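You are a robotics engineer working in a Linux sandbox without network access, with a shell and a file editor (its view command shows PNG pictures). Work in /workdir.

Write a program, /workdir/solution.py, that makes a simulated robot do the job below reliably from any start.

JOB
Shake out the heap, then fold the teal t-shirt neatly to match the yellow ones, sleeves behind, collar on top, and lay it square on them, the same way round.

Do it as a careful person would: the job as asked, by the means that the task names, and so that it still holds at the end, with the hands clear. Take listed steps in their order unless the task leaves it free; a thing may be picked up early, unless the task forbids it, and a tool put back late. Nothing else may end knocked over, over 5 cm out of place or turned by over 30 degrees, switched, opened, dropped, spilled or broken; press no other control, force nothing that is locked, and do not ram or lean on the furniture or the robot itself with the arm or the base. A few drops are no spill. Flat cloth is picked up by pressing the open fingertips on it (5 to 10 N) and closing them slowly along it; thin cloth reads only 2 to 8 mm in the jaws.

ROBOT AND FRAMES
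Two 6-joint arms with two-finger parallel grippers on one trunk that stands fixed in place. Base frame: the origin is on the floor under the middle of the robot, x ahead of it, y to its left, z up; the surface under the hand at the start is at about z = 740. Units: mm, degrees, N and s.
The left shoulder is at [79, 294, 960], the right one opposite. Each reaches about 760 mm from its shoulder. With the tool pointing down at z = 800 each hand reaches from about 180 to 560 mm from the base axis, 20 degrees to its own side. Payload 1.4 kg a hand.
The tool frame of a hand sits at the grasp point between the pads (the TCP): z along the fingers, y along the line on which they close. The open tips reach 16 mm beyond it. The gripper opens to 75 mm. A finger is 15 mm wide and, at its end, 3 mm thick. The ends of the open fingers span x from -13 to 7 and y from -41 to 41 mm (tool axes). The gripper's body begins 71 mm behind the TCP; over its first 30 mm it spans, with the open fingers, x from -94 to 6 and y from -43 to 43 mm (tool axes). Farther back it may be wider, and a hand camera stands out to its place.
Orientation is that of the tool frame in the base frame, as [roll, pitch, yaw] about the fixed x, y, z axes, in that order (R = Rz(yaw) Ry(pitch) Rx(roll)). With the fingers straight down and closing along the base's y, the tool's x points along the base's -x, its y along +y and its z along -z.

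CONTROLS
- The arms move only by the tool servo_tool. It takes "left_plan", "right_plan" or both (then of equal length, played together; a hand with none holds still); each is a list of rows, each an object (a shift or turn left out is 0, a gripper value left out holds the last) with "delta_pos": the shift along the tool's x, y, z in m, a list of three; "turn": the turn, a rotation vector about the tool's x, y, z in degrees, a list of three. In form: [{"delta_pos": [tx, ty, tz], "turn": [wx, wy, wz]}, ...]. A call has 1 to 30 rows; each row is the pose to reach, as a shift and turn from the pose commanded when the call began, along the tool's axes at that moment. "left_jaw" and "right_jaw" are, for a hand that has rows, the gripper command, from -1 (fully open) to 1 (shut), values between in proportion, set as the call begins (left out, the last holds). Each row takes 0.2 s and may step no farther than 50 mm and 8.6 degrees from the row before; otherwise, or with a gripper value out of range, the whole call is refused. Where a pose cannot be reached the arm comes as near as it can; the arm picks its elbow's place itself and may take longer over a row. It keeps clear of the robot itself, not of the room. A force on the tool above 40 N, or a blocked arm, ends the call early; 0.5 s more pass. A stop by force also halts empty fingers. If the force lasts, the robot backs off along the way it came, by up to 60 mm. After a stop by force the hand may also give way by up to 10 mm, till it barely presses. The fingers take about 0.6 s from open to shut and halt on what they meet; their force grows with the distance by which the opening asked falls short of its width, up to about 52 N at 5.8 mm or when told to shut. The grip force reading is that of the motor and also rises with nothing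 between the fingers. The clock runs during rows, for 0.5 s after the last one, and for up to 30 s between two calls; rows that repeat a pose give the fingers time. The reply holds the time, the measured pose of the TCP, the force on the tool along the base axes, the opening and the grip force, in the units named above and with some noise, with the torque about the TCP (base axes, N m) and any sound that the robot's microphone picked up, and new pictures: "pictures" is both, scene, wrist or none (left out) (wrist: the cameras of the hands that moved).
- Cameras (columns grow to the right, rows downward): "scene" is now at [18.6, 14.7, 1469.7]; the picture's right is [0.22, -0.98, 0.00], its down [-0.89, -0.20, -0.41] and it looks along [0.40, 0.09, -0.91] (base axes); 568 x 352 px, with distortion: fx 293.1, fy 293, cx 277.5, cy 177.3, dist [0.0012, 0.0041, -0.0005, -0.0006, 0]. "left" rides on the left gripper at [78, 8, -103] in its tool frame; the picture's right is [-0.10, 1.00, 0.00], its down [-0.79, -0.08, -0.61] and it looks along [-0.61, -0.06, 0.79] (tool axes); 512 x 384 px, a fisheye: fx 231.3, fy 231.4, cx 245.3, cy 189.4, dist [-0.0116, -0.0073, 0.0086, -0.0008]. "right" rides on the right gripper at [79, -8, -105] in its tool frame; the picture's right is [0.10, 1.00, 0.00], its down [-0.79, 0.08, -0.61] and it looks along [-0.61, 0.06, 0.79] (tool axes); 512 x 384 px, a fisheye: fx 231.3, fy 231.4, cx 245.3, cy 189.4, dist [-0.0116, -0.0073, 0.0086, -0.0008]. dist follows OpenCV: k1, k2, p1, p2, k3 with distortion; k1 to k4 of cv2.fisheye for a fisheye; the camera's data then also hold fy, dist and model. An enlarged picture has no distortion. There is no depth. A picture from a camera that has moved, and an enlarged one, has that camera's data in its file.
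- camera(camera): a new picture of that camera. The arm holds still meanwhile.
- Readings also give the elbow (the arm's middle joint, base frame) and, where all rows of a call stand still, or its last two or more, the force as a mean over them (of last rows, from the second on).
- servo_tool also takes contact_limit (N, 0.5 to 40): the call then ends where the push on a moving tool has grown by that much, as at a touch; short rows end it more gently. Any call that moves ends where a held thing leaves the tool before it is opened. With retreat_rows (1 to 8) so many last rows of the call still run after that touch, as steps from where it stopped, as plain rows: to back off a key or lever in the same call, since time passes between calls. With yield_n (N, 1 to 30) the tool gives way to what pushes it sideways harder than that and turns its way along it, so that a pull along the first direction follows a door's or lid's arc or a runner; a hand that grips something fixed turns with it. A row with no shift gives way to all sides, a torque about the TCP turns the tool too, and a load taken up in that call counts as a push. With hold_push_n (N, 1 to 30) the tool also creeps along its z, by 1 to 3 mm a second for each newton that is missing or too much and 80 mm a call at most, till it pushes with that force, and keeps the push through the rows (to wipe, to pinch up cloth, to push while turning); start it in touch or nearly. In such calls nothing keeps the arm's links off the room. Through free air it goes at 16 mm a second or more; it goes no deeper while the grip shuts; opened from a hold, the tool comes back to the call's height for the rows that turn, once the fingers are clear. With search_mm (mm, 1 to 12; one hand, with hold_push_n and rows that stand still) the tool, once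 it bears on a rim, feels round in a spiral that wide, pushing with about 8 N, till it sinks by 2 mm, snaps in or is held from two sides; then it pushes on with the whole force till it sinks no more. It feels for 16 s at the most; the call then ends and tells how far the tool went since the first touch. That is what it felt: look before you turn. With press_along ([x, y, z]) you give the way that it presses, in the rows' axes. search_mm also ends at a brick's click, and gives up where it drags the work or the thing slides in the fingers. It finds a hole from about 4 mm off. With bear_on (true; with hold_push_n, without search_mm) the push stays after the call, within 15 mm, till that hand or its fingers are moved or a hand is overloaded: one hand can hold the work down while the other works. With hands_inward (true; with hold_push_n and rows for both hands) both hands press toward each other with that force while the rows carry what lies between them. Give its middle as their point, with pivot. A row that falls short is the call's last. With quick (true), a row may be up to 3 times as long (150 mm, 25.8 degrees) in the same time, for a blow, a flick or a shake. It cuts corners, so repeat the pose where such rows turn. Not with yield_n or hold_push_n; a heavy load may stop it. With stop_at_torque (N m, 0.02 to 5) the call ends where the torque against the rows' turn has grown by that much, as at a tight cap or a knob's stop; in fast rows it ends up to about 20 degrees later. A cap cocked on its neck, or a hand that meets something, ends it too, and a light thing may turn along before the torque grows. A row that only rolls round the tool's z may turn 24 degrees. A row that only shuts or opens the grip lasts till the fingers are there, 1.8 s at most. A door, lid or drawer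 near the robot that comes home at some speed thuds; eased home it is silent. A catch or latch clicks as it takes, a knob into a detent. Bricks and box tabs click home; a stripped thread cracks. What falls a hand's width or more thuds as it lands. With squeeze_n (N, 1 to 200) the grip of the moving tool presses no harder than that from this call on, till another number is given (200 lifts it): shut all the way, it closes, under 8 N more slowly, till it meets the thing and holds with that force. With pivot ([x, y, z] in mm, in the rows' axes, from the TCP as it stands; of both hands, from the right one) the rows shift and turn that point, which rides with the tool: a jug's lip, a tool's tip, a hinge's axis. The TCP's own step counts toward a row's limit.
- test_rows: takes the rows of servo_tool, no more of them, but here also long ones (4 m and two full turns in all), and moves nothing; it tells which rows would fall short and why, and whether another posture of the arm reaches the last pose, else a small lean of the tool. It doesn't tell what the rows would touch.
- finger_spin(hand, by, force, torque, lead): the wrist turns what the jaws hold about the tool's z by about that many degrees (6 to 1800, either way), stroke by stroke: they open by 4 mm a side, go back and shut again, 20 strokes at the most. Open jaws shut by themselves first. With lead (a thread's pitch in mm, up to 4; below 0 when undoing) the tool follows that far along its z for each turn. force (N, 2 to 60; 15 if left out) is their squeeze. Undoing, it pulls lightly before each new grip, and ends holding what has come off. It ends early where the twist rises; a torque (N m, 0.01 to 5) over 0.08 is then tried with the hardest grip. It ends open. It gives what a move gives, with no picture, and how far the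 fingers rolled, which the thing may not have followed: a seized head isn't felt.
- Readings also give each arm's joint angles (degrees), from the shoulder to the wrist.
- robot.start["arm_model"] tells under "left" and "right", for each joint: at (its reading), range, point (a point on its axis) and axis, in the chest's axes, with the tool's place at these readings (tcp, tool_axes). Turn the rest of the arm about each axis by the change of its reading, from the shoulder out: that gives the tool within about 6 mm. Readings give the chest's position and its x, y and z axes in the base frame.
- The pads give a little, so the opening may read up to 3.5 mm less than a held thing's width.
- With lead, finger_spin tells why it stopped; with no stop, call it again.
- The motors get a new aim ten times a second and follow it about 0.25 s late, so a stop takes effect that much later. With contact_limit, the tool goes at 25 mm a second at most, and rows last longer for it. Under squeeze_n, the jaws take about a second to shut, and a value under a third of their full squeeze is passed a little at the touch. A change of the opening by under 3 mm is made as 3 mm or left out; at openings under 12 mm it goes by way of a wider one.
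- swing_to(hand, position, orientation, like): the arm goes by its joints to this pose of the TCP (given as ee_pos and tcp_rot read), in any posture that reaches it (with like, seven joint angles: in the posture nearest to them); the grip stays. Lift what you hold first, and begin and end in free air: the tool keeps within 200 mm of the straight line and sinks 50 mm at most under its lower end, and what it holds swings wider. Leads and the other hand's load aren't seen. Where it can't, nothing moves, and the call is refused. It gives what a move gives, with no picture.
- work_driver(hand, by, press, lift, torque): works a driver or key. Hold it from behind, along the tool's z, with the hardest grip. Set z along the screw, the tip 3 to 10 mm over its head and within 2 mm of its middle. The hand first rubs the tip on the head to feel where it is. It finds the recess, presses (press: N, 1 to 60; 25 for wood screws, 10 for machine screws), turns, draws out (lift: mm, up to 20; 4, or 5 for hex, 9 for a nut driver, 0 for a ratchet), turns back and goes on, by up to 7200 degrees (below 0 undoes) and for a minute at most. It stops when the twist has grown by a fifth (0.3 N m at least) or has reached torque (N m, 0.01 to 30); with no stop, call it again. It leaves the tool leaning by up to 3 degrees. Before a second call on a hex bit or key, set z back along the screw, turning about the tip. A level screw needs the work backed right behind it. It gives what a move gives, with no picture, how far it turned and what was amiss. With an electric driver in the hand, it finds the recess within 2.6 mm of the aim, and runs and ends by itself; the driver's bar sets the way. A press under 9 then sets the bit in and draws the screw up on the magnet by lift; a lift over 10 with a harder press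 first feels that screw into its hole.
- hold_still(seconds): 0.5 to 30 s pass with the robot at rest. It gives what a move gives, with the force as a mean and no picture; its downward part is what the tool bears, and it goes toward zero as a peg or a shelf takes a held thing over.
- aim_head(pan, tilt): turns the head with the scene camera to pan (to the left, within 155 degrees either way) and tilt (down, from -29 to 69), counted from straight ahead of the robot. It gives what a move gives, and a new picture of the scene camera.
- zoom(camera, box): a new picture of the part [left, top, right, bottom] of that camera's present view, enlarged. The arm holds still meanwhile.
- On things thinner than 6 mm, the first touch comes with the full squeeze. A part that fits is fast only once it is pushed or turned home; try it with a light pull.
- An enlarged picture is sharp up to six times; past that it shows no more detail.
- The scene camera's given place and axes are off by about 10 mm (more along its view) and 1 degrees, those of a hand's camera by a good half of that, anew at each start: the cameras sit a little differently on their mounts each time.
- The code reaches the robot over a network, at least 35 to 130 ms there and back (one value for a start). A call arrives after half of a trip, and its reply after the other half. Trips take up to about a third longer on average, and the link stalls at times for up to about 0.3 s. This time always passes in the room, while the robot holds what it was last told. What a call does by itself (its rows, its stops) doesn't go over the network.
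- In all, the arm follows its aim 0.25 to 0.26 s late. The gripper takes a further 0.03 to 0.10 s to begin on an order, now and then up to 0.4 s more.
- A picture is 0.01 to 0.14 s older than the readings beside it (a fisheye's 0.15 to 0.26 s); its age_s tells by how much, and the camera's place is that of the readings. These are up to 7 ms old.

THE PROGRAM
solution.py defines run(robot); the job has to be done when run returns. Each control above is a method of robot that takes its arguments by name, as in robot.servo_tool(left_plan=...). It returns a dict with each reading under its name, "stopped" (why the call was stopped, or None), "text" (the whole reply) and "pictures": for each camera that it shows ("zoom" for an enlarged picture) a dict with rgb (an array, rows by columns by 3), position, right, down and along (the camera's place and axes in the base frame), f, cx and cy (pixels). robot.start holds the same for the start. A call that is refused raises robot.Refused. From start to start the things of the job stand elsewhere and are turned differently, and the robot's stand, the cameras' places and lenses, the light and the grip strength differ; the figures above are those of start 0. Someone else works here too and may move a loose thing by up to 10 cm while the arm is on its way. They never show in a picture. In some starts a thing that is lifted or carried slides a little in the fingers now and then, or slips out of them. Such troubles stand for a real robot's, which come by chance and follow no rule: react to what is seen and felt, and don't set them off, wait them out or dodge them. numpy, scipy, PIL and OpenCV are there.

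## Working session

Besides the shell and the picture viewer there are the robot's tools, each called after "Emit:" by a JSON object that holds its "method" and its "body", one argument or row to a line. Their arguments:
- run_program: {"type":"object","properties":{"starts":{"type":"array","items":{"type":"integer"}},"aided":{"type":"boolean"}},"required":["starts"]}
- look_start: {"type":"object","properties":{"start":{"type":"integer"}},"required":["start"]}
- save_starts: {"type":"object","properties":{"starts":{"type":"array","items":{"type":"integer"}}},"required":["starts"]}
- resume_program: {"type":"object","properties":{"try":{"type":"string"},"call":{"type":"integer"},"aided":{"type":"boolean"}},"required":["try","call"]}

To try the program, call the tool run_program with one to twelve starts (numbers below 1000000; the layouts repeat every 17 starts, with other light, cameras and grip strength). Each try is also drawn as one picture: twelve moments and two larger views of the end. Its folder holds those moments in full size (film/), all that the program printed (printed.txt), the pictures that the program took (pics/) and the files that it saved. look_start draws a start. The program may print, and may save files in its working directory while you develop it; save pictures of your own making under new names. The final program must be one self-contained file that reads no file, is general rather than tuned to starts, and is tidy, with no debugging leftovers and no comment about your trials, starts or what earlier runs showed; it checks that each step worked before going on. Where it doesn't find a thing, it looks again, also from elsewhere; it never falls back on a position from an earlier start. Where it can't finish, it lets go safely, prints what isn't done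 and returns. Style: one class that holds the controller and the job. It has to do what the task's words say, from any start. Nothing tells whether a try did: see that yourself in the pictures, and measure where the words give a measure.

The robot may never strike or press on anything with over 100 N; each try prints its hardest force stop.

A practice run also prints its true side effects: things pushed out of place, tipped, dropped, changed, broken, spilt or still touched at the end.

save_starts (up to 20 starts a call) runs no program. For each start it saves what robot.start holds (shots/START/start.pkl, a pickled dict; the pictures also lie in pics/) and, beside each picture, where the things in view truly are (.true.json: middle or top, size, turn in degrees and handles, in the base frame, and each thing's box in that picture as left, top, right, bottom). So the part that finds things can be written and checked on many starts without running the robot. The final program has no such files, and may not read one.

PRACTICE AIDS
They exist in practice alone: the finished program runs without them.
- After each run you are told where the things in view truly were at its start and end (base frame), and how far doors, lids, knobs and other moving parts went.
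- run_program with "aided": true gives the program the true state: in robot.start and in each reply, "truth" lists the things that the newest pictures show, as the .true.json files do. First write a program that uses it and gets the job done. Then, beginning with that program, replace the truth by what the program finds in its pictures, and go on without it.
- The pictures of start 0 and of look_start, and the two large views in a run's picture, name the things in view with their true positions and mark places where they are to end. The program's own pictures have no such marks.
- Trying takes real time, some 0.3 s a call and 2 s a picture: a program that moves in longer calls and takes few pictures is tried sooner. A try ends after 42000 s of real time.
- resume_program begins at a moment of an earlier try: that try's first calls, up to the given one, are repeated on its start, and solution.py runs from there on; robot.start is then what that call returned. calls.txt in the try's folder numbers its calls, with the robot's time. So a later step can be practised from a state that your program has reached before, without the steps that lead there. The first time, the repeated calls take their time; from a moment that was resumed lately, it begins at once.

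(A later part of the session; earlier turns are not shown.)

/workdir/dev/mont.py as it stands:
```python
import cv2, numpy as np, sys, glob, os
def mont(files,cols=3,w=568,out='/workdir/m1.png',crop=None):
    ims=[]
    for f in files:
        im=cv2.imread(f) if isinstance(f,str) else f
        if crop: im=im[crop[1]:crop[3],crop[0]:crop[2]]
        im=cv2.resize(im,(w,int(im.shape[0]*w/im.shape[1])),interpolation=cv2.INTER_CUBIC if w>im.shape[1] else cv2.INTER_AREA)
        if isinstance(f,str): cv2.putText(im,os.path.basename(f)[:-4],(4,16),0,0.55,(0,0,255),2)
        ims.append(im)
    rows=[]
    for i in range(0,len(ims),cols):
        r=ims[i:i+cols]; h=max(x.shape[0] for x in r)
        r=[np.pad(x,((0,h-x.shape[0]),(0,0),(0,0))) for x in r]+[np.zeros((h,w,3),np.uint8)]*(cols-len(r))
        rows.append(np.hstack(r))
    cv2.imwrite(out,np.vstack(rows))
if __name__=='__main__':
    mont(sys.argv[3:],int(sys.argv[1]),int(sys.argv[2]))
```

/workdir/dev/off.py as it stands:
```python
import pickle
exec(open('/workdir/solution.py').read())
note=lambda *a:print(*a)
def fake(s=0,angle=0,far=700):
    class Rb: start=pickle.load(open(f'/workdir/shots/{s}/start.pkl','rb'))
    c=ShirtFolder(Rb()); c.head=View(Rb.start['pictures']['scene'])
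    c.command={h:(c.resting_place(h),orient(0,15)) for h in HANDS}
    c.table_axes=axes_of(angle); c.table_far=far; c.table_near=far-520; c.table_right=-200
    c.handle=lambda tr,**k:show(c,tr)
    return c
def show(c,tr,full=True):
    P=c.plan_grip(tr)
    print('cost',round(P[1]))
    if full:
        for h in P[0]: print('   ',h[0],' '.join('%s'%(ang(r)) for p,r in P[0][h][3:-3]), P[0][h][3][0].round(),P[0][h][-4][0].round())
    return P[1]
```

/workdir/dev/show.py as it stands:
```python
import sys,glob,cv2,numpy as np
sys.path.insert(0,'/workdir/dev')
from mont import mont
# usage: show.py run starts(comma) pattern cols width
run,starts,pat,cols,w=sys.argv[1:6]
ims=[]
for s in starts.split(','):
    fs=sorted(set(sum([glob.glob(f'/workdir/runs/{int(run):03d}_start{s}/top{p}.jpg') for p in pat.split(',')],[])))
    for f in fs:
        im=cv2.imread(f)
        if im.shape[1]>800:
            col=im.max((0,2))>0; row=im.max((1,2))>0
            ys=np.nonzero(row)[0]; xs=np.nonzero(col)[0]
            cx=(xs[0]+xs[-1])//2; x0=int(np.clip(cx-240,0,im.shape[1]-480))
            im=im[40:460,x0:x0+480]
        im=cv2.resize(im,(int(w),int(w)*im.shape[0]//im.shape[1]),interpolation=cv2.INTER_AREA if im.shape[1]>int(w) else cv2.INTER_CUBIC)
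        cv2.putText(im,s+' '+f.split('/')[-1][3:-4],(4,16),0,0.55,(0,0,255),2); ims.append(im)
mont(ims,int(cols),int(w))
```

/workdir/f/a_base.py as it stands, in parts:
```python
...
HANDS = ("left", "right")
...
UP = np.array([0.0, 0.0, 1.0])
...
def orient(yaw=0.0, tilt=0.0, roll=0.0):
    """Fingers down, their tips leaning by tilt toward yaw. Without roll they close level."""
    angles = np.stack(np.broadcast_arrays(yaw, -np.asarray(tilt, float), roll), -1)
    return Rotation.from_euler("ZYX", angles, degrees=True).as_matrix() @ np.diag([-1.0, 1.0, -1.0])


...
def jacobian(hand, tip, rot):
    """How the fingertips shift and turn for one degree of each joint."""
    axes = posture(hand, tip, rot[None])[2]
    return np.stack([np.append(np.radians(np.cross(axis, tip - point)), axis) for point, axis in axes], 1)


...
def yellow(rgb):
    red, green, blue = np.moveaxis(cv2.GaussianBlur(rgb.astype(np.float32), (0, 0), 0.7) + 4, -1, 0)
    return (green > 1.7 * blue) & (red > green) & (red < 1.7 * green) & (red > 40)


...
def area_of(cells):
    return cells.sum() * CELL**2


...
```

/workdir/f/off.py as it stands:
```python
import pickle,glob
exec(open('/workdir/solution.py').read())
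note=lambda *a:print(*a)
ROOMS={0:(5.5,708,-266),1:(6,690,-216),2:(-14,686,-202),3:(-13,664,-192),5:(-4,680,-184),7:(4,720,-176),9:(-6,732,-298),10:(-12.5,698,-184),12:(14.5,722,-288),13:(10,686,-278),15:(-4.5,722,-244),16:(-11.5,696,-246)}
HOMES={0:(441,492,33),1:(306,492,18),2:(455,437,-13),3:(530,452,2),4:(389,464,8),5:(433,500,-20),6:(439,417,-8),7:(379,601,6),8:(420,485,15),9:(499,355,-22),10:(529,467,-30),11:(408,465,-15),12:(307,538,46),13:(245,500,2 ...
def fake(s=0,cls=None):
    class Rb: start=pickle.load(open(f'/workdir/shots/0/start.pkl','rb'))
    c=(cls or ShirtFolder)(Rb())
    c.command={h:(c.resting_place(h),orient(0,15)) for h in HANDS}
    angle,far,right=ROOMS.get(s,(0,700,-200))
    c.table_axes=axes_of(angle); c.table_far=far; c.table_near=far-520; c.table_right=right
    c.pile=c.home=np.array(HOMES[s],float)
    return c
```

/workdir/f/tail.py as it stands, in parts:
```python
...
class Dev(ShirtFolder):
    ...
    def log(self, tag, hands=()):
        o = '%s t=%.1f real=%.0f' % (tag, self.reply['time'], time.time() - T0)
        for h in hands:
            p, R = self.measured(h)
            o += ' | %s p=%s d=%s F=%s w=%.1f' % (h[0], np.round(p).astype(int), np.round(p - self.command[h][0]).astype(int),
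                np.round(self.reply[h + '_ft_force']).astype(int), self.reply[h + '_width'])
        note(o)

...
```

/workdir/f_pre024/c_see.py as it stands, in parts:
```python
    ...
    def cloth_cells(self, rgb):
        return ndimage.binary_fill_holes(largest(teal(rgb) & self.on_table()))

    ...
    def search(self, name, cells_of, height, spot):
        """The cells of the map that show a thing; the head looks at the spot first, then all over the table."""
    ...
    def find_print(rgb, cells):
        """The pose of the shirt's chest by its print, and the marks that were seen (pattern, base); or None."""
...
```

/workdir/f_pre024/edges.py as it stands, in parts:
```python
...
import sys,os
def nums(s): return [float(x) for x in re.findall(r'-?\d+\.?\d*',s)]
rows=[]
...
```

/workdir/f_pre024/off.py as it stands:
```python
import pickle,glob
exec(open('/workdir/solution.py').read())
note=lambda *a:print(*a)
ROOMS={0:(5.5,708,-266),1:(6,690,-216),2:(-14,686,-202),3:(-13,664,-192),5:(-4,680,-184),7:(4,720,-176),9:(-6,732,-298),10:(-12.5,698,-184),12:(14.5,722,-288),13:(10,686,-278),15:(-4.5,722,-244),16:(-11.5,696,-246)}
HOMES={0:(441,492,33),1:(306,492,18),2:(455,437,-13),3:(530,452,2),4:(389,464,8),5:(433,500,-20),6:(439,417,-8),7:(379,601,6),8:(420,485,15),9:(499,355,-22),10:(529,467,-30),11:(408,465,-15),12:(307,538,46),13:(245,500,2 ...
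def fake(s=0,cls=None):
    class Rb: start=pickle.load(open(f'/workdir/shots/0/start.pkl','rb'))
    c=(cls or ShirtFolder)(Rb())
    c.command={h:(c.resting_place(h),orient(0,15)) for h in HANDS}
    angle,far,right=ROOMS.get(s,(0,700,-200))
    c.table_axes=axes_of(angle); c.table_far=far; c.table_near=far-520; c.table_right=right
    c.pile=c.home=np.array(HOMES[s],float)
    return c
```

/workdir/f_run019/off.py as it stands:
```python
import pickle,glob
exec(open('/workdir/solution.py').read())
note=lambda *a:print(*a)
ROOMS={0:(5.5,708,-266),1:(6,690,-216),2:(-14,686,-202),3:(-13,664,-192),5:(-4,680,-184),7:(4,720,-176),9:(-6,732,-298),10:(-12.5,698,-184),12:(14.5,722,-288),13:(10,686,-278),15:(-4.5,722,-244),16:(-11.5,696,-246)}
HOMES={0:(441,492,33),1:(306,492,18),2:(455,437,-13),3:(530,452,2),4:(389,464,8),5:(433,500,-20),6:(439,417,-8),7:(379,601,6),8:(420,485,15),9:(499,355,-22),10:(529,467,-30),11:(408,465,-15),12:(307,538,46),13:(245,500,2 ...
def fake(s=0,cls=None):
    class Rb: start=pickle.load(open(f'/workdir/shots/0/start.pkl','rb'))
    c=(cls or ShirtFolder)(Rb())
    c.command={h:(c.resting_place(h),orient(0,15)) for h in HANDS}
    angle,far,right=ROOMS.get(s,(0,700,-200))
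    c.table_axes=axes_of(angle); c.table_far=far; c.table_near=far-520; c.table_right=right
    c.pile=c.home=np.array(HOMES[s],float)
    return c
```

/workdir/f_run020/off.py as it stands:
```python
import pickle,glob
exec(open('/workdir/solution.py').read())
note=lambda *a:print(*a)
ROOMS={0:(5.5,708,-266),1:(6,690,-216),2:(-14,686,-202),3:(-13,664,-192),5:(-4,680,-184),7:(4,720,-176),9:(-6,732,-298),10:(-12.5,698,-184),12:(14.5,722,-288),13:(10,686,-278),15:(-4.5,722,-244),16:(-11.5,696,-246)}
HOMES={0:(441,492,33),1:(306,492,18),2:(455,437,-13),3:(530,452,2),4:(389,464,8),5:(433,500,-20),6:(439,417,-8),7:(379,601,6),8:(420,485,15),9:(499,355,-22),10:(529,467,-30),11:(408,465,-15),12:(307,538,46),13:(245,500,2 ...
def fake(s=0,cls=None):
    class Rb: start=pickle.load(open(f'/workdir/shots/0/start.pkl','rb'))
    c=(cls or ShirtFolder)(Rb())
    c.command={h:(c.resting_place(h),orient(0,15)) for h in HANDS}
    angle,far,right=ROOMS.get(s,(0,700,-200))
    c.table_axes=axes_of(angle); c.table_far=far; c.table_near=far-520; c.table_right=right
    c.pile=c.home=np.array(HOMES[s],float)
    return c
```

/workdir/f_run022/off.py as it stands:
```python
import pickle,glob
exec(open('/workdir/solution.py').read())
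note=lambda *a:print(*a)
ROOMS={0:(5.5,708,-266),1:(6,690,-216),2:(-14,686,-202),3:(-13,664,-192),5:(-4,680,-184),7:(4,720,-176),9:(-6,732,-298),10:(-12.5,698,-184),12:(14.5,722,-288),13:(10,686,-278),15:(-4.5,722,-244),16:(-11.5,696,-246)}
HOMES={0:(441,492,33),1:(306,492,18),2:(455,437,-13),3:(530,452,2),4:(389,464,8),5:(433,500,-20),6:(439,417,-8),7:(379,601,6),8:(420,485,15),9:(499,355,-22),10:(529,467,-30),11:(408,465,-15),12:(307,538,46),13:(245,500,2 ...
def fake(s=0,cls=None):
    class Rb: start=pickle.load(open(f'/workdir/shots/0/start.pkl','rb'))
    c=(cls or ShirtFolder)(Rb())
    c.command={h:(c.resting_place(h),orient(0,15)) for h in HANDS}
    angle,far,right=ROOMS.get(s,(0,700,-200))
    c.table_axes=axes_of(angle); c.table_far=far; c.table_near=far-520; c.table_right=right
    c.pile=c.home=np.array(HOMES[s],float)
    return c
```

View /workdir/m1.png

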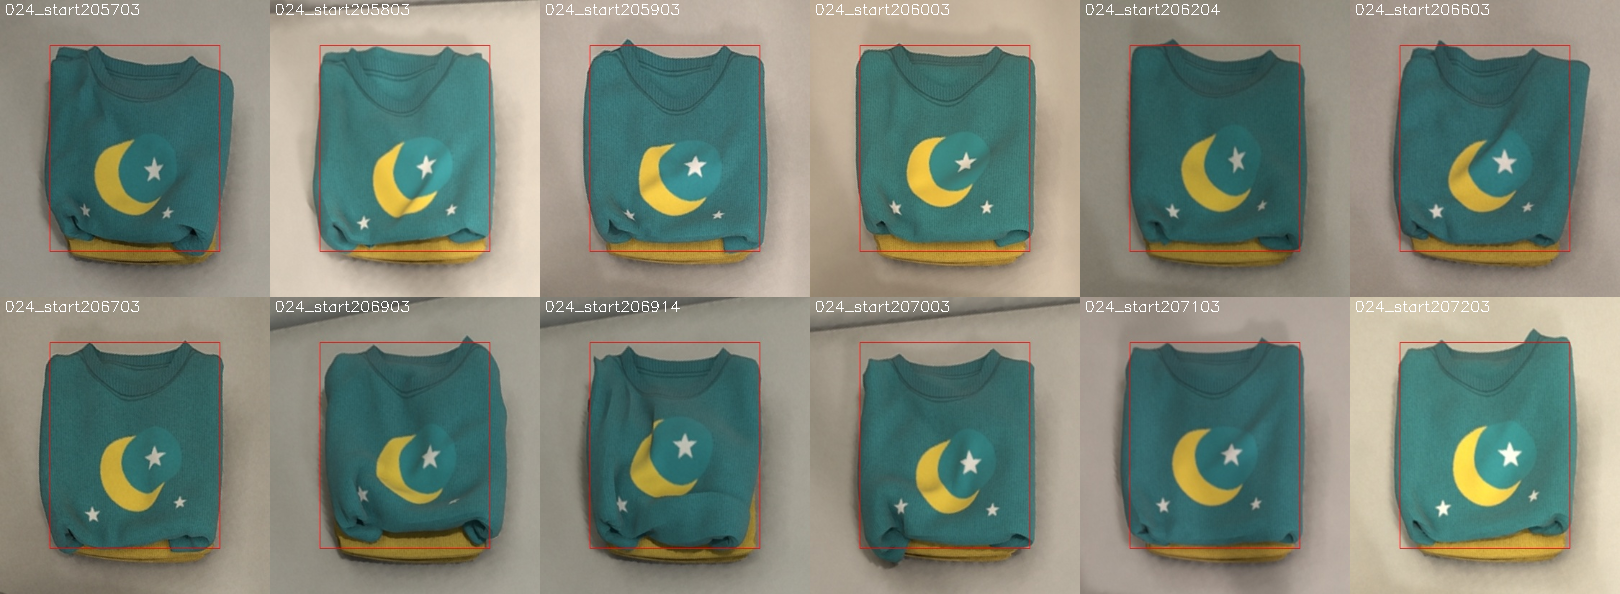

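```bash
cd /workdir/f; cat > o18.py <<'E'
exec(open('off.py').read())
import sys
c=fake(0); c.table_far=800; c.table_near=100; c.table_right=-400
for fn in sorted(glob.glob('../runs/%s_start*/log.txt'%sys.argv[1])):
    L=open(fn).read().splitlines()
    for i,l in enumerate(L):
        if l.startswith('JUDGE') and 'edges' in l:
            k=int([x for x in L[:i] if x.startswith('SEE')][-1].split()[1])
            rgb=cv2.imread(glob.glob(fn[:-7]+'raw%02d_*.png'%k)[0])[...,::-1]
            cells=ndimage.binary_dilation(c.cloth_cells(rgb),np.ones((3,3)))
            moon=lambda rgb,cells:area_of(yellow(rgb)&ndimage.binary_erosion(cells,iterations=3))
            r0=cv2.imread(glob.glob(fn[:-7]+'raw02_*.png')[0])[...,::-1]
            m0=moon(r0,c.cloth_cells(r0))
            f=c.find_print(rgb,cells)
            print(fn[8:-8],k,'moon',moon(rgb,cells),'flat',m0,'ratio %.2f'%(moon(rgb,cells)/max(m0,1)),'print',None if f is None else len(f[1][0]),l.split('edges [')[0][5:60],L[i+1].split('top')[1][:5])
E
python3 o18.py '02[124]'; cut -c1-260 ../runs/024_start2064/log.txt | grep -v "plan " | head -60
```

```text
021_start1021 5 moon 2169.0 flat 2277.0 ratio 0.95 print 3  []   46.0
021_start1025 5 moon 2270.25 flat 2164.5 ratio 1.05 print 4  []   37.0
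021_start1027 5 moon 2238.75 flat 2160.0 ratio 1.04 print 4  []   33.0
021_start1029 5 moon 2281.5 flat 2124.0 ratio 1.07 print 4  []   35.0
021_start1032 5 moon 2011.5 flat 2216.25 ratio 0.91 print 4  []   38.0
021_start1034 5 moon 2236.5 flat 2304.0 ratio 0.97 print 4  []   38.0
021_start1035 5 moon 1991.25 flat 2135.25 ratio 0.93 print 4  []   39.0
021_start1036 11 moon 2058.75 flat 0.0 ratio 2058.75 print None  []   46.0
021_start11 5 moon 2115.0 flat 2187.0 ratio 0.97 print 3  []   44.0
021_start33 9 moon 2286.0 flat 0.0 ratio 2286.00 print 3  []   46.0
022_start2040 5 moon 2160.0 flat 2196.0 ratio 0.98 print 3  []   41.0
022_start2042 5 moon 2297.25 flat 2283.75 ratio 1.01 print 4  []   37.0
022_start2043 5 moon 1647.0 flat 2306.25 ratio 0.71 print None  ["the t-shirt is not the pile's size", "the t-shirt's   54.0
022_start2043 8 moon 1768.5 flat 2306.25 ratio 0.77 print 3  ["the t-shirt is off the pile's edges", "the t-shirt i  54.0
022_start2043 11 moon 1851.75 flat 2306.25 ratio 0.80 print 3  ["the t-shirt is off the pile's edges", "the t-shirt i  54.0
022_start2044 5 moon 1919.25 flat 2088.0 ratio 0.92 print 3  []   40.0
022_start2047 5 moon 2277.0 flat 2209.5 ratio 1.03 print 4  []   38.0
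022_start2049 5 moon 2295.0 flat 2193.75 ratio 1.05 print 4  []   44.0
022_start2050 5 moon 2034.0 flat 2182.5 ratio 0.93 print 4  []   43.0
022_start2052 5 moon 1944.0 flat 2328.75 ratio 0.83 print 4  []   39.0
022_start2053 5 moon 2193.75 flat 2326.5 ratio 0.94 print 4  []   44.0
022_start2054 5 moon 2196.0 flat 2097.0 ratio 1.05 print 3  []   39.0
024_start2057 5 moon 2169.0 flat 2196.0 ratio 0.99 print None  ["the t-shirt's chest is not smooth"]   46.0
024_start2058 5 moon 2049.75 flat 2209.5 ratio 0.93 print 4  []   44.0
024_start2059 5 moon 2173.5 flat 2171.25 ratio 1.00 print None  ["the t-shirt's chest is not smooth"]   44.0
024_start2060 5 moon 2216.25 flat 2313.0 ratio 0.96 print 4  []   43.0
024_start2062 6 moon 2270.25 flat 2268.0 ratio 1.00 print 3  []   44.0
024_start2066 5 moon 1993.5 flat 2191.5 ratio 0.91 print 3  []   41.0
024_start2067 5 moon 2295.0 flat 2270.25 ratio 1.01 print 4  []   42.0
024_start2069 5 moon 1703.25 flat 2205.0 ratio 0.77 print 3  ["the t-shirt is not the pile's size", "the t-shirt's   48.0
024_start2069 16 moon 1725.75 flat 2205.0 ratio 0.78 print 3  ["the t-shirt's chest is not smooth", 'the collar is n  48.0
024_start2070 5 moon 2040.75 flat 2254.5 ratio 0.91 print 4  []   41.0
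024_start2071 5 moon 2423.25 flat 2171.25 ratio 1.12 print 4  []   37.0
024_start2072 5 moon 2322.0 flat 2205.0 ratio 1.05 print 3  []   42.0
PILE [381.4 595.8   6.1] [([379.0, 601.0], 6.0), ([389.0, 606.0], 3.0)]
SEE 1 share 0.98 t=20 real=45 [(1.0, 748.0, [[244, 317], [252, -16], [600, -93], [588, 411]])]
SEE 2 share 0.99 t=22 real=49 [(1.0, 748.0, [[244, 317], [252, -16], [600, -93], [588, 411]])]
  FIT [462.7 155.6   1.5  -0.8  -1. ] print gaps 0.6 2.0 [] [1, 1, 1, 1, 1, 1]
OP halve {'left': array([465.8, 304.3, 740. ]), 'right': array([473.6,   7.3, 740. ])} {'left': '-88/0/0', 'right': '-78/-15/0'}
  aim l [ 1.  -1.4 -0.9  0.6 -2.3  2.2] q [-0.2 -0.1  0.3 -1.6 -0.5 -2.2] shift [ 1.  -1.4 -0.9]
  aim r [-1.6  5.7  2.   2.2 -2.8  5. ] q [ 0.3 -0.1  0.1 -1.9 -0.7 -4.4] shift [-1.6  5.7  2. ]
  held t=38.6 real=358 | l p=[466 307 741] d=[ 1  1 -2] F=[8 0 0] w=4.4 | r p=[475   6 738] d=[-1  4 -2] F=[0 0 0] w=2.9
  carried t=41.3 real=418 | l p=[ 466  307 1007] d=[  5  -2 -12] F=[ 0  0 -3] w=4.2 | r p=[ 475   -3 1002] d=[  1   1 -12] F=[ 0  0 -4] w=2.9
  carried t=48.9 real=565 | l p=[257 -21 756] d=[5 2 4] F=[-4  7  1] w=4.2 | r p=[ 500 -200  757] d=[1 8 7] F=[-7 -1  1] w=2.9
SEE 3 share 0.44 t=54 real=632 [(0.51, 764.0, [[347, 132], [618, -52], [621, -138], [291, 66]])]
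  FIT [ 365.  -136.4   49.1    0.4   -1.4] print gaps 12.5 34.0 [251.6 217.6] [0, 35, 16, 35, 7, 10]
LETGO
SEE 4 share 0.35 t=58 real=640 [(0.51, 764.0, [[347, 132], [618, -52], [621, -138], [291, 66]])]
JUDGE ['the t-shirt does not lie folded on the pile']
SEE 5 share 0.44 t=60 real=646 [(0.51, 764.0, [[347, 132], [618, -52], [621, -138], [291, 66]])]
  FIT [ 364.8 -136.3   49.     0.4   -1.2] print gaps 13.9 33.0 [225.7 218.5] [0, 35, 15, 35, 7, 9]
PILE [381.4 595.7   6.1] [([379.0, 601.0], 6.0), ([389.0, 606.0], 3.0)]
SLIDE to [445.  253.7   7. ]
PILE [448.6 243.    6.8] [([448.0, 243.0], 7.0), ([460.0, 250.0], 4.0)]
SEE 6 share 0.44 t=84 real=709 [(0.51, 764.0, [[347, 132], [618, -52], [621, -138], [291, 66]])]
  FIT [ 365.  -136.5   49.1    0.3   -1.4] print gaps 12.5 35.0 [251.7 216.9] [0, 35, 16, 35, 7, 10]
LETGO
SEE 7 share 0.38 t=87 real=717 [(0.51, 764.0, [[347, 132], [618, -52], [621, -138], [291, 66]])]
JUDGE ['the t-shirt does not lie folded on the pile']
SEE 8 share 0.44 t=89 real=722 [(0.51, 764.0, [[347, 132], [618, -52], [621, -138], [291, 66]])]
  FIT [ 364.9 -136.6   49.1    0.5   -1.4] print gaps 12.4 34.0 [251.3 216.8] [0, 35, 16, 35, 7, 10]
SEE 9 share 0.44 t=91 real=727 [(0.51, 764.0, [[347, 132], [618, -52], [621, -138], [291, 66]])]
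OP stretch_out {'left': array([260. ,  61.1, 740. ]), 'right': array([ 596.4, -123.5,  740. ])} {'left': '-29/-5/0', 'right': '-19/25/0'}
  aim l [ 1.8 -4.5 -3.4  0.7 -0.6  1.8] q [-0.2  0.4 -0.1 -0.6 -0.6 -1.8] shift [ 1.8 -4.5 -3.4]
  aim r [ 2.   4.   0.6 -1.4 -1.6  3.3] q [ 0.6  0.1  0.  -1.4  0.6 -2.8] shift [2.  4.  0.6]
  held t=106.9 real=1039 | l p=[259  67 744] d=[ 0  2 -1] F=[ 2 -2  0] w=3.2 | r p=[ 602 -126  742] d=[8 2 1] F=[12  6  0] w=3.6
  carried t=111.2 real=1132 | l p=[ 397  222 1068] d=[ -1 -11  -4] F=[-4 -3 -4] w=3.2 | r p=[ 401 -219 1074] d=[ 5 16  4] F=[5 2 4] w=3.4
  lay (array([274., 186.]), 180.0)
SHORT stopped in row 11 (right hand): the held thing left the tool; the commanded pose is now the measured one []
   at t=118.2 real=1263 | l p=[ 594  414 1070] d=[0 0 0] F=[-1  0 -2] w=3.0 | r p=[ 593  -53 1071] d=[0 0 0] F=[-3 -1 -2] w=0.0
LETGO
  lay (array([292.,  42.]), -90.0)
  carried t=135.2 real=1569 | l p=[293  56 756] d=[ 2 12  4] F=[-3  6  3] w=3.0
SEE 10 share 0.26 t=143 real=1622 [(0.32, 798.0, [[268, 331], [333, 476], [250, 407], [317, 80]])]
JUDGE ['the t-shirt does not lie folded on the pile']
SEE 11 share 0.29 t=146 real=1630 [(0.32, 798.0, [[268, 331], [333, 476], [250, 407], [317, 80]])]
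SEE 12 share 0.29 t=150 real=1638 [(0.32, 798.0, [[268, 331], [333, 476], [250, 407], [317, 80]])]
OP stretch_out {'left': array([335.9, 460.6, 740. ]), 'right': array([301.9,  59.6, 740. ])} {'left': '-75/5/0', 'right': '-55/-10/0'}
  aim l [ 2.2  5.8 -3.4  2.   0.2  0.9] q [-0.1  0.4  0.1 -1.3 -1.6 -0.8] shift [ 2.2  5.8 -3.4]
  aim r [-1.  11.2 -5.8 -1.1  2.   3.5] q [ 0.7  1.2 -0.7  0.  -0.8 -2. ] shift [-1.  11.2 -5.8]
  held t=165.5 real=1880 | l p=[328 454 741] d=[-6 -1 -5] F=[-1  0 -2] w=2.1 | r p=[301  51 741] d=[-1  3 -7] F=[ 1  2 -2] w=4.0
  carried t=169.9 real=1958 | l p=[ 394  227 1070] d=[  1 -13  -1] F=[-5  3 -6] w=2.1 | r p=[ 399 -241 1068] d=[ 1  6 -6] F=[-2  2 -4] w=4.0
  lay (array([274., 186.]), 180.0)
  carried t=179.8 real=2111 | l p=[268 414 754] d=[-5 -7  4] F=[ 0 -3  3] w=1.9 | r p=[285 -52 758] d=[6 8 5] F=[-2 -4  0] w=3.6
LETGO
SEE 13 share 0.54 t=196 real=2169 [(0.62, 799.0, [[407, 183], [231, 392], [541, 301], [309, -32]])]
JUDGE ['the t-shirt does not lie folded on the pile']
LETGO
LETGO
LETGO
```

```bash
cd /workdir; python3 - <<'E'
import glob,cv2,numpy as np
ims=[]
for f in ['024_start2064/raw03*','024_start2069/raw03*','024_start2069/raw15*','024_start2057/raw03*','024_start2071/raw03*','021_start1025/raw03*','021_start1027/raw03*','022_start2043/raw03*']:
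    im=cv2.imread(glob.glob('runs/'+f)[0])[::-1,::-1][90:420,420:760]; im=cv2.resize(np.ascontiguousarray(im),None,fx=1.2,fy=1.2); cv2.putText(im,f,(4,14),0,0.5,(255,255,255),1); ims.append(im)
cv2.imwrite('m1.png',np.vstack([np.hstack(ims[i:i+4]) for i in range(0,len(ims),4)]))
E
```

```text
(no output)
```

View /workdir/m1.png

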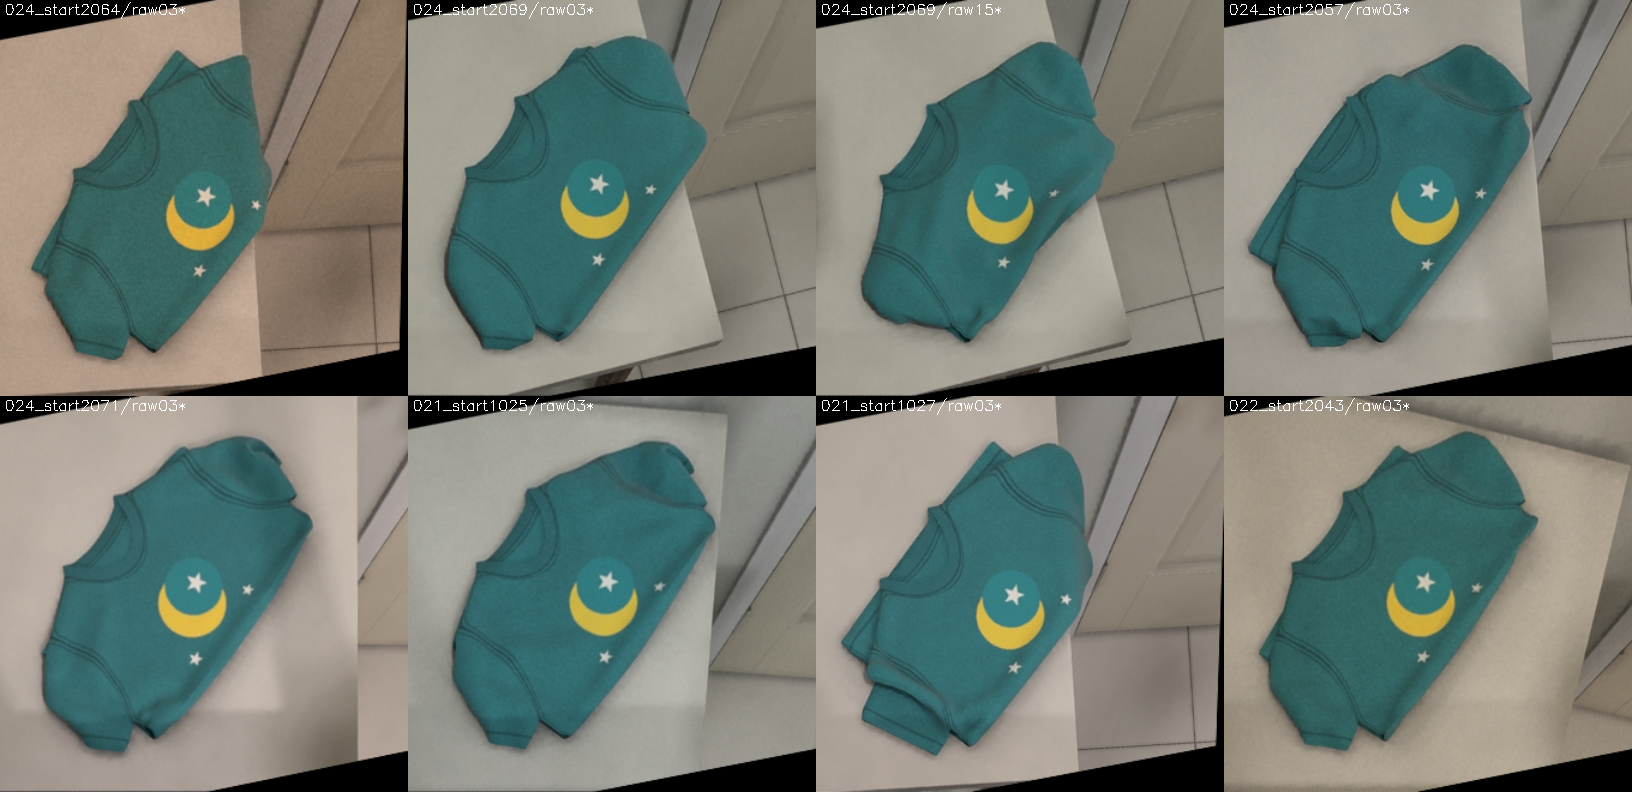

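```bash
cd /workdir/f; cat > o17.py <<'E'
exec(open('off.py').read())
num=lambda s:np.array(re.findall(r'-?\d+\.?\d*',s),float)
rows=[];allseen={}
for fn in sorted(glob.glob('../runs/02[124]_start*/log.txt')):
    L=open(fn).read().splitlines(); last={}
    lay=int(re.search(r'start(\d+)',fn).group(1))%17
    for i,l in enumerate(L):
        if l.startswith('OP '):
            held=[x for x in L[i+1:i+6] if 'held' in x]
            for h in HANDS:
                if h not in l: continue
                p=num(re.search(r"'%s': array\((.*?)\)"%h,l).group(1)); o=num(re.search(r"'%s': '(.*?)'"%h,l).group(1).replace('/',' '))
                a=[x for x in L[i+1:i+3] if 'aim '+h[0] in x]
                if not a: continue
                a=a[0]
                if 'None' not in a:
                    last[h]=(num(a.split(' q ')[0][7:]),jacobian(h,p+40*UP,orient(*o))); allseen.setdefault((lay,h),[]).append(last[h]+(l.split()[1],fn[8:-8]))
                if 'lay_on' in l and held and h in last:
                    m=re.search(r'\| %s p=\[(.*?)\] d=\[(.*?)\]'%h[0],held[0]); z=num(m.group(1))[2]
                    rows.append((h,z-p[2],jacobian(h,p,orient(*o))[2],last[h],fn))
def fit(seen,J,play,trust):
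    return np.linalg.lstsq(np.vstack([J/trust[:,None],np.diag(1/play)]),np.r_[seen/trust,np.zeros(6)],rcond=None)[0]
for play,trust in (([.7,.7,.7,2,2,2],[3,3,3,.7,.7,.7]),([1,1,1.5,3,3,3],[3,3,3,.7,.7,.7]),([1.5,1.5,2,4,4,4],[2,2,2,.5,.5,.5]),([3,3,3,3,3,3],[2,2,2,.5,.5,.5]),([9]*6,[2,2,2,.5,.5,.5])):
  for h in HANDS:
    R=[r for r in rows if r[0]==h]
    y=np.array([r[1] for r in R]); X=np.array([[1,-r[2]@fit(*r[3],np.array(play),np.array(trust))] for r in R]); c=np.linalg.lstsq(X,y,rcond=None)[0]
    print(play,h,len(R),c.round(2).tolist(),(y-X@c).std().round(2))
for k in sorted(allseen):
    S=[s for s in allseen[k] if s[2]=='halve']
    print(k,*[fit(s[0],s[1],np.full(6,4.),np.array([2,2,2,.5,.5,.5])) for s in S[:4]])
E
python3 o17.py
```

```text
[0.7, 0.7, 0.7, 2, 2, 2] left 33 [3.45, 1.01] 0.94
[0.7, 0.7, 0.7, 2, 2, 2] right 33 [7.76, 1.7] 1.58
[1, 1, 1.5, 3, 3, 3] left 33 [3.38, 0.93] 1.0
[1, 1, 1.5, 3, 3, 3] right 33 [7.69, 1.59] 1.63
[1.5, 1.5, 2, 4, 4, 4] left 33 [3.26, 0.84] 1.02
[1.5, 1.5, 2, 4, 4, 4] right 33 [7.65, 1.35] 1.83
[3, 3, 3, 3, 3, 3] left 33 [3.23, 0.81] 1.03
[3, 3, 3, 3, 3, 3] right 33 [7.66, 1.26] 1.88
[9, 9, 9, 9, 9, 9] left 33 [3.23, 0.79] 1.03
[9, 9, 9, 9, 9, 9] right 33 [7.65, 1.16] 1.89
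(0, 'left') [ 0.3  0.7 -0.7  0.6  0.3 -1.7] [ 0.4  1.  -1.2  1.1  0.1 -2. ]
(0, 'right') [-0.8  2.5 -4.   4.7  0.2 -3.9] [-1.   2.5 -3.7  4.2  0.1 -4.5]
(1, 'left') [ 0.2  0.6 -0.9  1.2  1.5  0.4] [ 0.4  0.8 -1.2  1.8  1.6  0.8]
(1, 'right') [ 0.6 -1.6  2.8 -3.7  1.2  1.3] [ 0.7 -1.   1.9 -2.6  1.3  0.7]
(2, 'left') [-0.5  0.3  0.4 -0.2 -1.8 -0.6] [-0.3  1.1 -1.7  1.5 -1.4  0.1] [-0.5  0.   0.7 -0.6 -1.2 -0.5]
(2, 'right') [-0.1  1.8 -2.9  3.6  0.2 -2.7] [-0.1  1.2 -2.3  2.9  0.2 -2.3] [ 0.5  1.  -1.9  2.7  1.2 -1.7]
(3, 'left') [-0.1  1.  -1.2  1.2 -1.3 -2.1] [ 0.1  0.7 -0.8  1.1 -0.6 -1.5]
(3, 'right') [-0.4  0.6 -1.   2.1  1.1 -0.1] [-0.6  1.3 -2.1  3.   0.4 -0.7]
(4, 'left') [ 0.8 -1.2  2.1 -2.   1.9 -2.3]
(4, 'right') [ 1.  -2.1  3.2 -3.9  1.9 -0.6]
(5, 'left') [-0.3  0.5 -0.5  0.1 -0.   3.5] [-0.2  1.  -1.4  1.3  0.3  3.9]
(5, 'right') [-0.9  1.4 -1.9  2.5 -0.9 -3.8] [-1.   1.3 -1.8  2.2 -1.  -3.5]
(7, 'left') [-0.6 -1.9  3.4 -4.  -0.9 -2.8] [-0.2 -1.4  2.5 -3.3  0.1 -2. ] [-0.5 -1.1  2.2 -3.2 -0.8 -2.7]
(7, 'right') [-0.3 -1.1  2.6 -3.9 -1.9 -4.9] [ 0.2 -1.6  3.1 -4.1 -1.  -5.1] [ 0.2 -0.9  1.7 -3.  -1.  -4.8]
(9, 'left') [-0.2  3.2 -5.1  5.1 -4.2 -3.7] [-0.2  3.3 -5.   5.3 -4.1 -3.5] [-0.4  2.5 -3.6  3.9 -4.5 -4.1]
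(9, 'right') [ 0.1 -0.   0.2 -0.7  0.8 -1.6] [-0.2 -0.1  0.2 -0.5  0.9 -2.8] [ 0.1 -0.2  0.2 -0.5  0.7 -1.2]
(10, 'left') [-0.6 -0.4  1.  -1.4 -0.4  2.7] [-0.8 -0.1  0.6 -1.5 -1.3  2.2]
(10, 'right') [ 0.1 -1.1  1.8 -2.3 -0.7  0.1] [ 0.1 -1.   1.5 -1.9 -0.3  0. ]
(11, 'left') [ 0.6  2.1 -1.6  1.9 -0.5 -1. ]
(11, 'right') [-0.7  0.6 -0.5  1.  -0.2 -1.5]
(12, 'left') [ 0.4  1.8 -2.4  2.6  0.4 -3.8] [ 0.2  1.4 -1.6  1.9  0.2 -2.5] [ 0.8  1.7 -2.5  2.8  0.9 -2. ] [ 0.5  1.8 -2.7  2.8  1.3 -2.1]
(12, 'right') [ 0.3  3.2 -4.7  4.8  3.  -2.5] [ 0.3  3.3 -5.6  6.4  3.6 -2.3] [ 0.5  3.6 -6.5  6.5  3.8 -2.5] [-0.3  2.8 -4.2  4.5  2.8 -1.9]
(13, 'left') [-0.1 -0.   0.4 -0.9  0.2 -0.3] [-0.1  0.4 -0.1 -0.1  0.  -0.1]
(13, 'right') [-0.6  1.3 -1.9  3.3  1.7 -0.2] [-0.8  1.7 -2.5  3.7  1.1 -0.1]
(14, 'left') [-0.   0.7 -0.8  0.9 -0.9 -1.8] [-0.3  0.   0.4 -0.5 -1.  -2.2] [-0.4  0.8 -0.8  0.7 -1.6 -2.3]
(14, 'right') [-0.1  1.8 -3.1  2.6 -0.1 -5.1] [-0.2  1.6 -2.6  2.6 -0.5 -5.2] [-0.3  1.4 -1.9  1.5 -1.  -5.6]
(15, 'left') [ 0.3  1.2 -1.7  1.5 -0.1  1.2] [-0.1  1.4 -1.7  1.6 -0.8  0.9]
(15, 'right') [ 0.1 -0.7  1.1 -1.7  0.2 -2.4] [ 0.  -0.7  1.4 -2.4  0.2 -2. ]
(16, 'left') [-0.1 -0.2  0.4 -0.9 -0.8 -1.4] [-0.8  0.4 -0.8  0.5 -1.3 -0.9]
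(16, 'right') [-0.4  3.3 -4.5  5.2  1.  -5.7] [-0.9  3.4 -4.8  6.  -1.  -4.6]
```

```bash
cd /workdir; ls -t dev | head -60 | tr '\n' ' '; grep -n -i "stretch" dev/x*.py f/x*.py | cut -c1-260 | head -30; cat f/x20.py f/x21.py
```

```text
lay.sh laid.py cyc.py o9.py solution_run018.py o8.py x_k3.py x_k2.py p_op.py p_geom.py p_plan.py p_ctl.py x_k1.py o7.py p_hand.py o6.py x_j2.py o5.py o4.py x_j1.py o3.py x_dbg.py x_b2.py o2.py o1.py x_b1.py off.py x_base.py x_top.py x_run.py x_ids.py x_e7.py x_e6.py x_e5.py x_e4.py p_vis.py p_shape.py p_see2.py p_see.py p_pile.py v9.py mk.sh v8.py v7.py flat_mean.png v6.py a2.py a1.py v5.py v4.py show.py v3.py t.py v2.py nl.py build.sh v1.py s1.py col.py cal2.py dev/x_base.py:26:    def fold_side(self, pose, side, arc, us=(30, 395), width=(88, 88), peeks=(), stretch=4):
dev/x_base.py:29:        for hand, u, w, st in (('right', us[0], width[0], -stretch), ('left', us[1], width[1], stretch)):
dev/x_e4.py:27:        for hand, u, w, stretch in (('right', us[0], width[0], -6), ('left', us[1], width[1], 6)):
dev/x_e4.py:30:                track.append(way(at(to_base(pose, (u + stretch, side * (w + v))), z), pose[2], 10, roll_play=25 if z > 10 else 3))
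dev/x_e6.py:26:    def fold_side(self, pose, side, arc, us=(30, 395), width=(88, 88), peeks=(), stretch=4):
dev/x_e6.py:29:        for hand, u, w, st in (('right', us[0], width[0], -stretch), ('left', us[1], width[1], stretch)):
dev/x_k1.py:2:    def zigzag(self, pose, pile, level, path, us=(232, 410), v=100, opening=60, force=9, stretch=14, tilts=(30, -5), roll=0, peeks=(), side=1, release=35):
dev/x_k1.py:13:        for hand, u, st, tilt in (('right', us[0], -stretch / 2, tilts[0]), ('left', us[1], stretch / 2, tilts[1])):
dev/x_k2.py:74:            0: {}, 9: dict(stretch=26, push=8), 15: dict(stretch=5, push=18), 2: dict(path=B), 3: dict(path=C, push=8), 7: dict(opening=75, v=105, push=18),
dev/x_k2.py:75:            12: dict(heading=55, roll=-30), 10: dict(opening=48, heading=20), 1: dict(du=32, push=18), 5: dict(du=6, push=8), 14: dict(u2=392), 4: dict(path=B, stretch=26, heading=20, push=18)}[sid]
dev/x_k3.py:2:    def zigzag(self, pose, pile, level, path, us=(232, 410), v=100, opening=60, force=9, stretch=5, tilts=(18, -12), twist=14, peeks=(), release=35, lead=-6, last=3):
dev/x_k3.py:11:        for hand, u, st, tilt in (('right', us[0], -stretch / 2, tilts[0]), ('left', us[1], stretch / 2, tilts[1])):
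f/x20.py:4:    def tracks(self, pose, crease, pinch=(18, -12), carry=(25, -5), play=(12, 12), twist=17, lead=-17, stretch=2.5, du=20, far=400, zig=TO_AND_FRO, top=380, **rest):
f/x20.py:20:                tip = at(place + (ends[hand] - middle + stretch * SIDE[hand]) * unit(angle), height)
f/x20.py:71:    c.variants = [base, base | dict(lead=-4), base | dict(lead=-10, stretch=8)]


class Exp(Dev):
    def tracks(self, pose, crease, pinch=(18, -12), carry=(25, -5), play=(12, 12), twist=17, lead=-17, stretch=2.5, du=20, far=400, zig=TO_AND_FRO, top=380, **rest):
        ends = {"right": crease[1] + du, "left": far}
        middle = np.mean(list(ends.values()))
        first, pile = to_base(pose, (middle, SIDE_CREASE)), self.pile
        lay = []
        for across, height, share in zig:
            corner = pile[:2] + axes_of(pile[2]) @ [middle - crease.mean() + NEAR_EDGE + lead * share, -PILE_HALF[1]]
            place = corner + (across + PILE_HALF[1]) * unit(pile[2] + 90 + twist * share)
            lay.append((place, pile[2] + twist * share + LAST_TWIST * (1 - share), PILE_HEIGHT + height))
        start, turn = lay[0][0], wrap(lay[0][1] - pose[2])
        path = [(first, pose[2], height) for height in (70, 180, 320)]
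        path += [(first + (start - first) * s, pose[2] + turn * s, top) for s in (1 / 3, 2 / 3)]
        tracks = {}
        for hand, tilt, tilt2, pl in zip(("right", "left"), pinch, carry, play):
            tracks[hand] = [way(at(to_base(pose, (ends[hand], SIDE_CREASE)), 1), pose[2], 8, tilt, 3, 1)]
            for place, angle, height in path + lay:
                tip = at(place + (ends[hand] - middle + stretch * SIDE[hand]) * unit(angle), height)
                tracks[hand].append(way(tip, angle, 12, tilt2, pl, 40 if height > PILE_HEIGHT + 30 else 20))
        return self.plan_visit(tracks)

    def shot(self, tag):
        self.reply = self.robot.servo_tool(right_plan=[{}], left_plan=[{}], pictures='both')
        P = self.reply['pictures']
        self.head = mounted(P['scene'], self.mounts['scene'])
        pile = self.pile
        im = self.pile_picture(self.enlarge(at(pile[:2] + 220 * unit(np.arange(0, 360, 30)), 55)), 55)
        ims = [cv2.resize(im, (349, 384))] + [P[h]['rgb'][..., ::-1] for h in ('right', 'left')]
        self.save(tag, np.hstack(ims))
        slabs = sorted(self.things('yellow'), key=lambda t: -t['centre'][2])
        if slabs:
            pile = np.r_[slabs[0]['centre'][:2], slabs[0]['yaw'] + 90]
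        rel = lambda p: np.r_[to_own(pile, p[:2]), p[2] - 782].round().astype(int)
        for t in self.things('teal'):
            note('SHOT', tag, 'r', rel(self.measured('right')[0]), 'l', rel(self.measured('left')[0]), 'centre', rel(t['centre']), 'neck', rel(t['neck']), 'corners', *[rel(c) for c in t['own_corners']],
                 'w %.1f %.1f' % (self.reply['right_width'], self.reply['left_width']), 'real %.0f' % (time.time() - T0))

    def lay_on_pile(self, pose, crease):
        part = lambda poses, a, b: {h: r[a:b] for h, r in poses.items()}
        self.face(self.pile[:2])
        plans = [self.tracks(pose, crease, **k)[0] for k in self.variants]
        self.pick_up(plans[0], 60, 4.0)
        self.carry(part(plans[0], 4, 9))
        for i, (k, poses) in enumerate(zip(self.variants, plans)):
            note('CYCLE', i, k)
            if i:
                self.carry({h: [r[15], r[11]] for h, r in poses.items()})
            self.carry(part(poses, 9, 10))
            self.shot('c%dhang' % i)
            self.carry(part(poses, 10, 13))
            self.shot('c%dzig' % i)
            self.carry(part(poses, 13, 18))
            self.shot('c%dend' % i)
        self.put_down(part(poses, 17, None))

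    def return_pile(self):
        if self.full:
            super().return_pile()


def run(robot):
    global MOST_LIFTS, MOST_GOES
    c = Exp(robot)
    sid = start_id(robot)
    A = dict()
    B = dict(pinch=(35, -12), carry=(28, -5), play=(8, 12))
    C = dict(pinch=(40, -20), carry=(25, 0), play=(8, 12))
    base = {0: A, 8: A, 13: B, 4: B, 10: B, 3: B, 6: C, 9: C, 14: C}.get(sid, B)
    c.variants = [base, base | dict(lead=-4), base | dict(lead=-10, stretch=8)]
    c.full = sid in (13, 3, 16, 33, 50)
    MOST_LIFTS, MOST_GOES = 3, 2
    if sid % 17 == 16:
        MOST_LIFTS, c.variants = 7, [B]
    note('VARIANT', c.variants)
    c.job()


def run(robot):
    global MOST_LIFTS, MOST_GOES
    MOST_LIFTS, MOST_GOES = 7, 3
    Dev(robot).job()
```

```bash
cd /workdir/f; cat > o19.py <<'E'
import re,glob,sys,numpy as np
num=lambda s:np.array(re.findall(r'-?\d+\.?\d*',s),float)
out=[]
for fn in sorted(glob.glob('../runs/%s_start*/log.txt'%sys.argv[1])):
    L=open(fn).read().splitlines()
    for i,l in enumerate(L):
        if l.startswith('OP lay_on'):
            P={h:num(re.search(r"'%s': array\((.*?)\)"%h,l).group(1)) for h in ('left','right')}
            seq=[x for x in L[i+1:i+8] if 'held' in x or 'carried' in x]
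            laid=[x for x in L[i:i+12] if x.startswith('LAID')]; jd=[x for x in L[i:i+12] if 'edges [' in x]
            if not laid: continue
            sp=[]
            for x in seq:
                g={h:re.search(r'\| %s p=\[(.*?)\] d=\[(.*?)\]'%h,x) for h in 'lr'}
                p={h:num(g[h].group(1)) for h in g}; d={h:num(g[h].group(2)) for h in g}
                v=p['l']-p['r']; c=v-d['l']+d['r']
                sp.append(int(round(np.linalg.norm(v[:2])-np.linalg.norm(c[:2]))))
            e=num(jd[0].split('edges [')[1])[:4]
            fit=[x for x in L[:i] if 'FIT' in x][-1]
            out.append((int(re.search(r'start(\d+)',fn).group(1))%17,fn[8:-8],'span',round(np.linalg.norm(P['left']-P['right'])),sp,'len',e[1]-e[0],'wid',e[3]-e[2],'top',num(laid[0].split('top')[1])[0],'crease',num(fit.split('gaps')[1])[2:4]))
for o in sorted(out,key=lambda o:o[:2]): print(*o)
E
python3 o19.py '02[124]'
```

```text
0 022_start2040 span 166 [-26, -5, -13, -9] len 210.0 wid 195.0 top 41.0 crease [217.5 213. ]
0 024_start2057 span 157 [-19, -1, -4, -10] len 206.0 wid 201.0 top 46.0 crease [227.1 225.2]
1 021_start1021 span 158 [-12, -1, -13, -10] len 206.0 wid 197.0 top 46.0 crease [232.1 223.7]
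1 024_start2058 span 158 [-14, -7, -17, -10] len 212.0 wid 193.0 top 44.0 crease [227.1 225.4]
2 022_start2042 span 163 [-22, -1, -10, -7] len 208.0 wid 202.0 top 37.0 crease [223.2 216.2]
2 024_start2059 span 159 [-20, -2, -11, -1] len 211.0 wid 201.0 top 44.0 crease [223.6 221. ]
3 022_start2043 span 164 [-25, -8, -10, -10] len 205.0 wid 202.0 top 54.0 crease [223.6 215.6]
3 024_start2060 span 157 [-18, -4, -6, -2] len 206.0 wid 194.0 top 43.0 crease [222.5 224.9]
4 022_start2044 span 158 [-14, -6, -11, -7] len 219.0 wid 195.0 top 40.0 crease [220.6 221.1]
5 021_start1025 span 170 [-20, -2, -5, -6] len 217.0 wid 192.0 top 37.0 crease [224.7 210.3]
5 024_start2062 span 165 [-19, -3, -9, -3] len 211.0 wid 193.0 top 44.0 crease [217.5 215. ]
7 021_start1027 span 154 [-10, -2, -10, -1] len 211.0 wid 201.0 top 33.0 crease [216.2 226.9]
7 022_start2047 span 164 [-13, -9, -13, -11] len 213.0 wid 210.0 top 38.0 crease [219.1 215.9]
9 021_start1029 span 164 [-14, -14, -8, -4] len 214.0 wid 201.0 top 35.0 crease [212.2 215.7]
9 022_start2049 span 167 [-14, -14, -13, -10] len 213.0 wid 210.0 top 44.0 crease [211.2 210.5]
9 024_start2066 span 156 [-16, -9, -11, -9] len 209.0 wid 206.0 top 41.0 crease [216.6 224.6]
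10 022_start2050 span 168 [-17, -5, -16, -4] len 212.0 wid 199.0 top 43.0 crease [217.4 210.2]
10 024_start2067 span 171 [-17, -5, -14, -5] len 218.0 wid 201.0 top 42.0 crease [219.2 208.7]
11 021_start11 span 162 [-19, 0, -9, -4] len 207.0 wid 200.0 top 44.0 crease [217.3 218.2]
12 021_start1032 span 163 [-27, 0, -8, -8] len 209.0 wid 203.0 top 38.0 crease [219. 216.]
12 022_start2052 span 160 [-23, -3, -4, -5] len 205.0 wid 202.0 top 39.0 crease [226.9 220. ]
12 024_start2069 span 164 [-19, -4, -10, 0] len 203.0 wid 198.0 top 48.0 crease [217.4 215.9]
12 024_start2069 span 154 [-19, -3, -12, -3] len 210.0 wid 191.0 top 48.0 crease [210.  218.2]
13 022_start2053 span 163 [-25, -16, -12, -8] len 205.0 wid 200.0 top 44.0 crease [229.2 217.2]
13 024_start2070 span 164 [-21, -4, -6, -10] len 208.0 wid 192.0 top 41.0 crease [229.1 216.2]
14 021_start1034 span 166 [-17, -3, -9, -5] len 217.0 wid 216.0 top 38.0 crease [212.5 213. ]
14 022_start2054 span 165 [-17, -3, -14, -10] len 219.0 wid 204.0 top 39.0 crease [211.3 214.5]
14 024_start2071 span 169 [-15, -4, -10, -3] len 217.0 wid 199.0 top 37.0 crease [212.9 210.5]
15 021_start1035 span 161 [-16, -10, -13, -12] len 207.0 wid 201.0 top 39.0 crease [228.9 217. ]
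15 024_start2072 span 164 [-19, -6, -9, -13] len 214.0 wid 197.0 top 42.0 crease [216.3 215.4]
16 021_start1036 span 162 [-23, -1, -5, -2] len 200.0 wid 204.0 top 46.0 crease [211.1 216.6]
16 021_start33 span 158 [-24, -3, -6, -2] len 213.0 wid 208.0 top 46.0 crease [220. 220.]
```

```bash
cd /workdir; python3 dev/show.py 020 13,10 '*c0hang*,*c0zig*,*c0end*' 2 900
```

```text
(no output)
```

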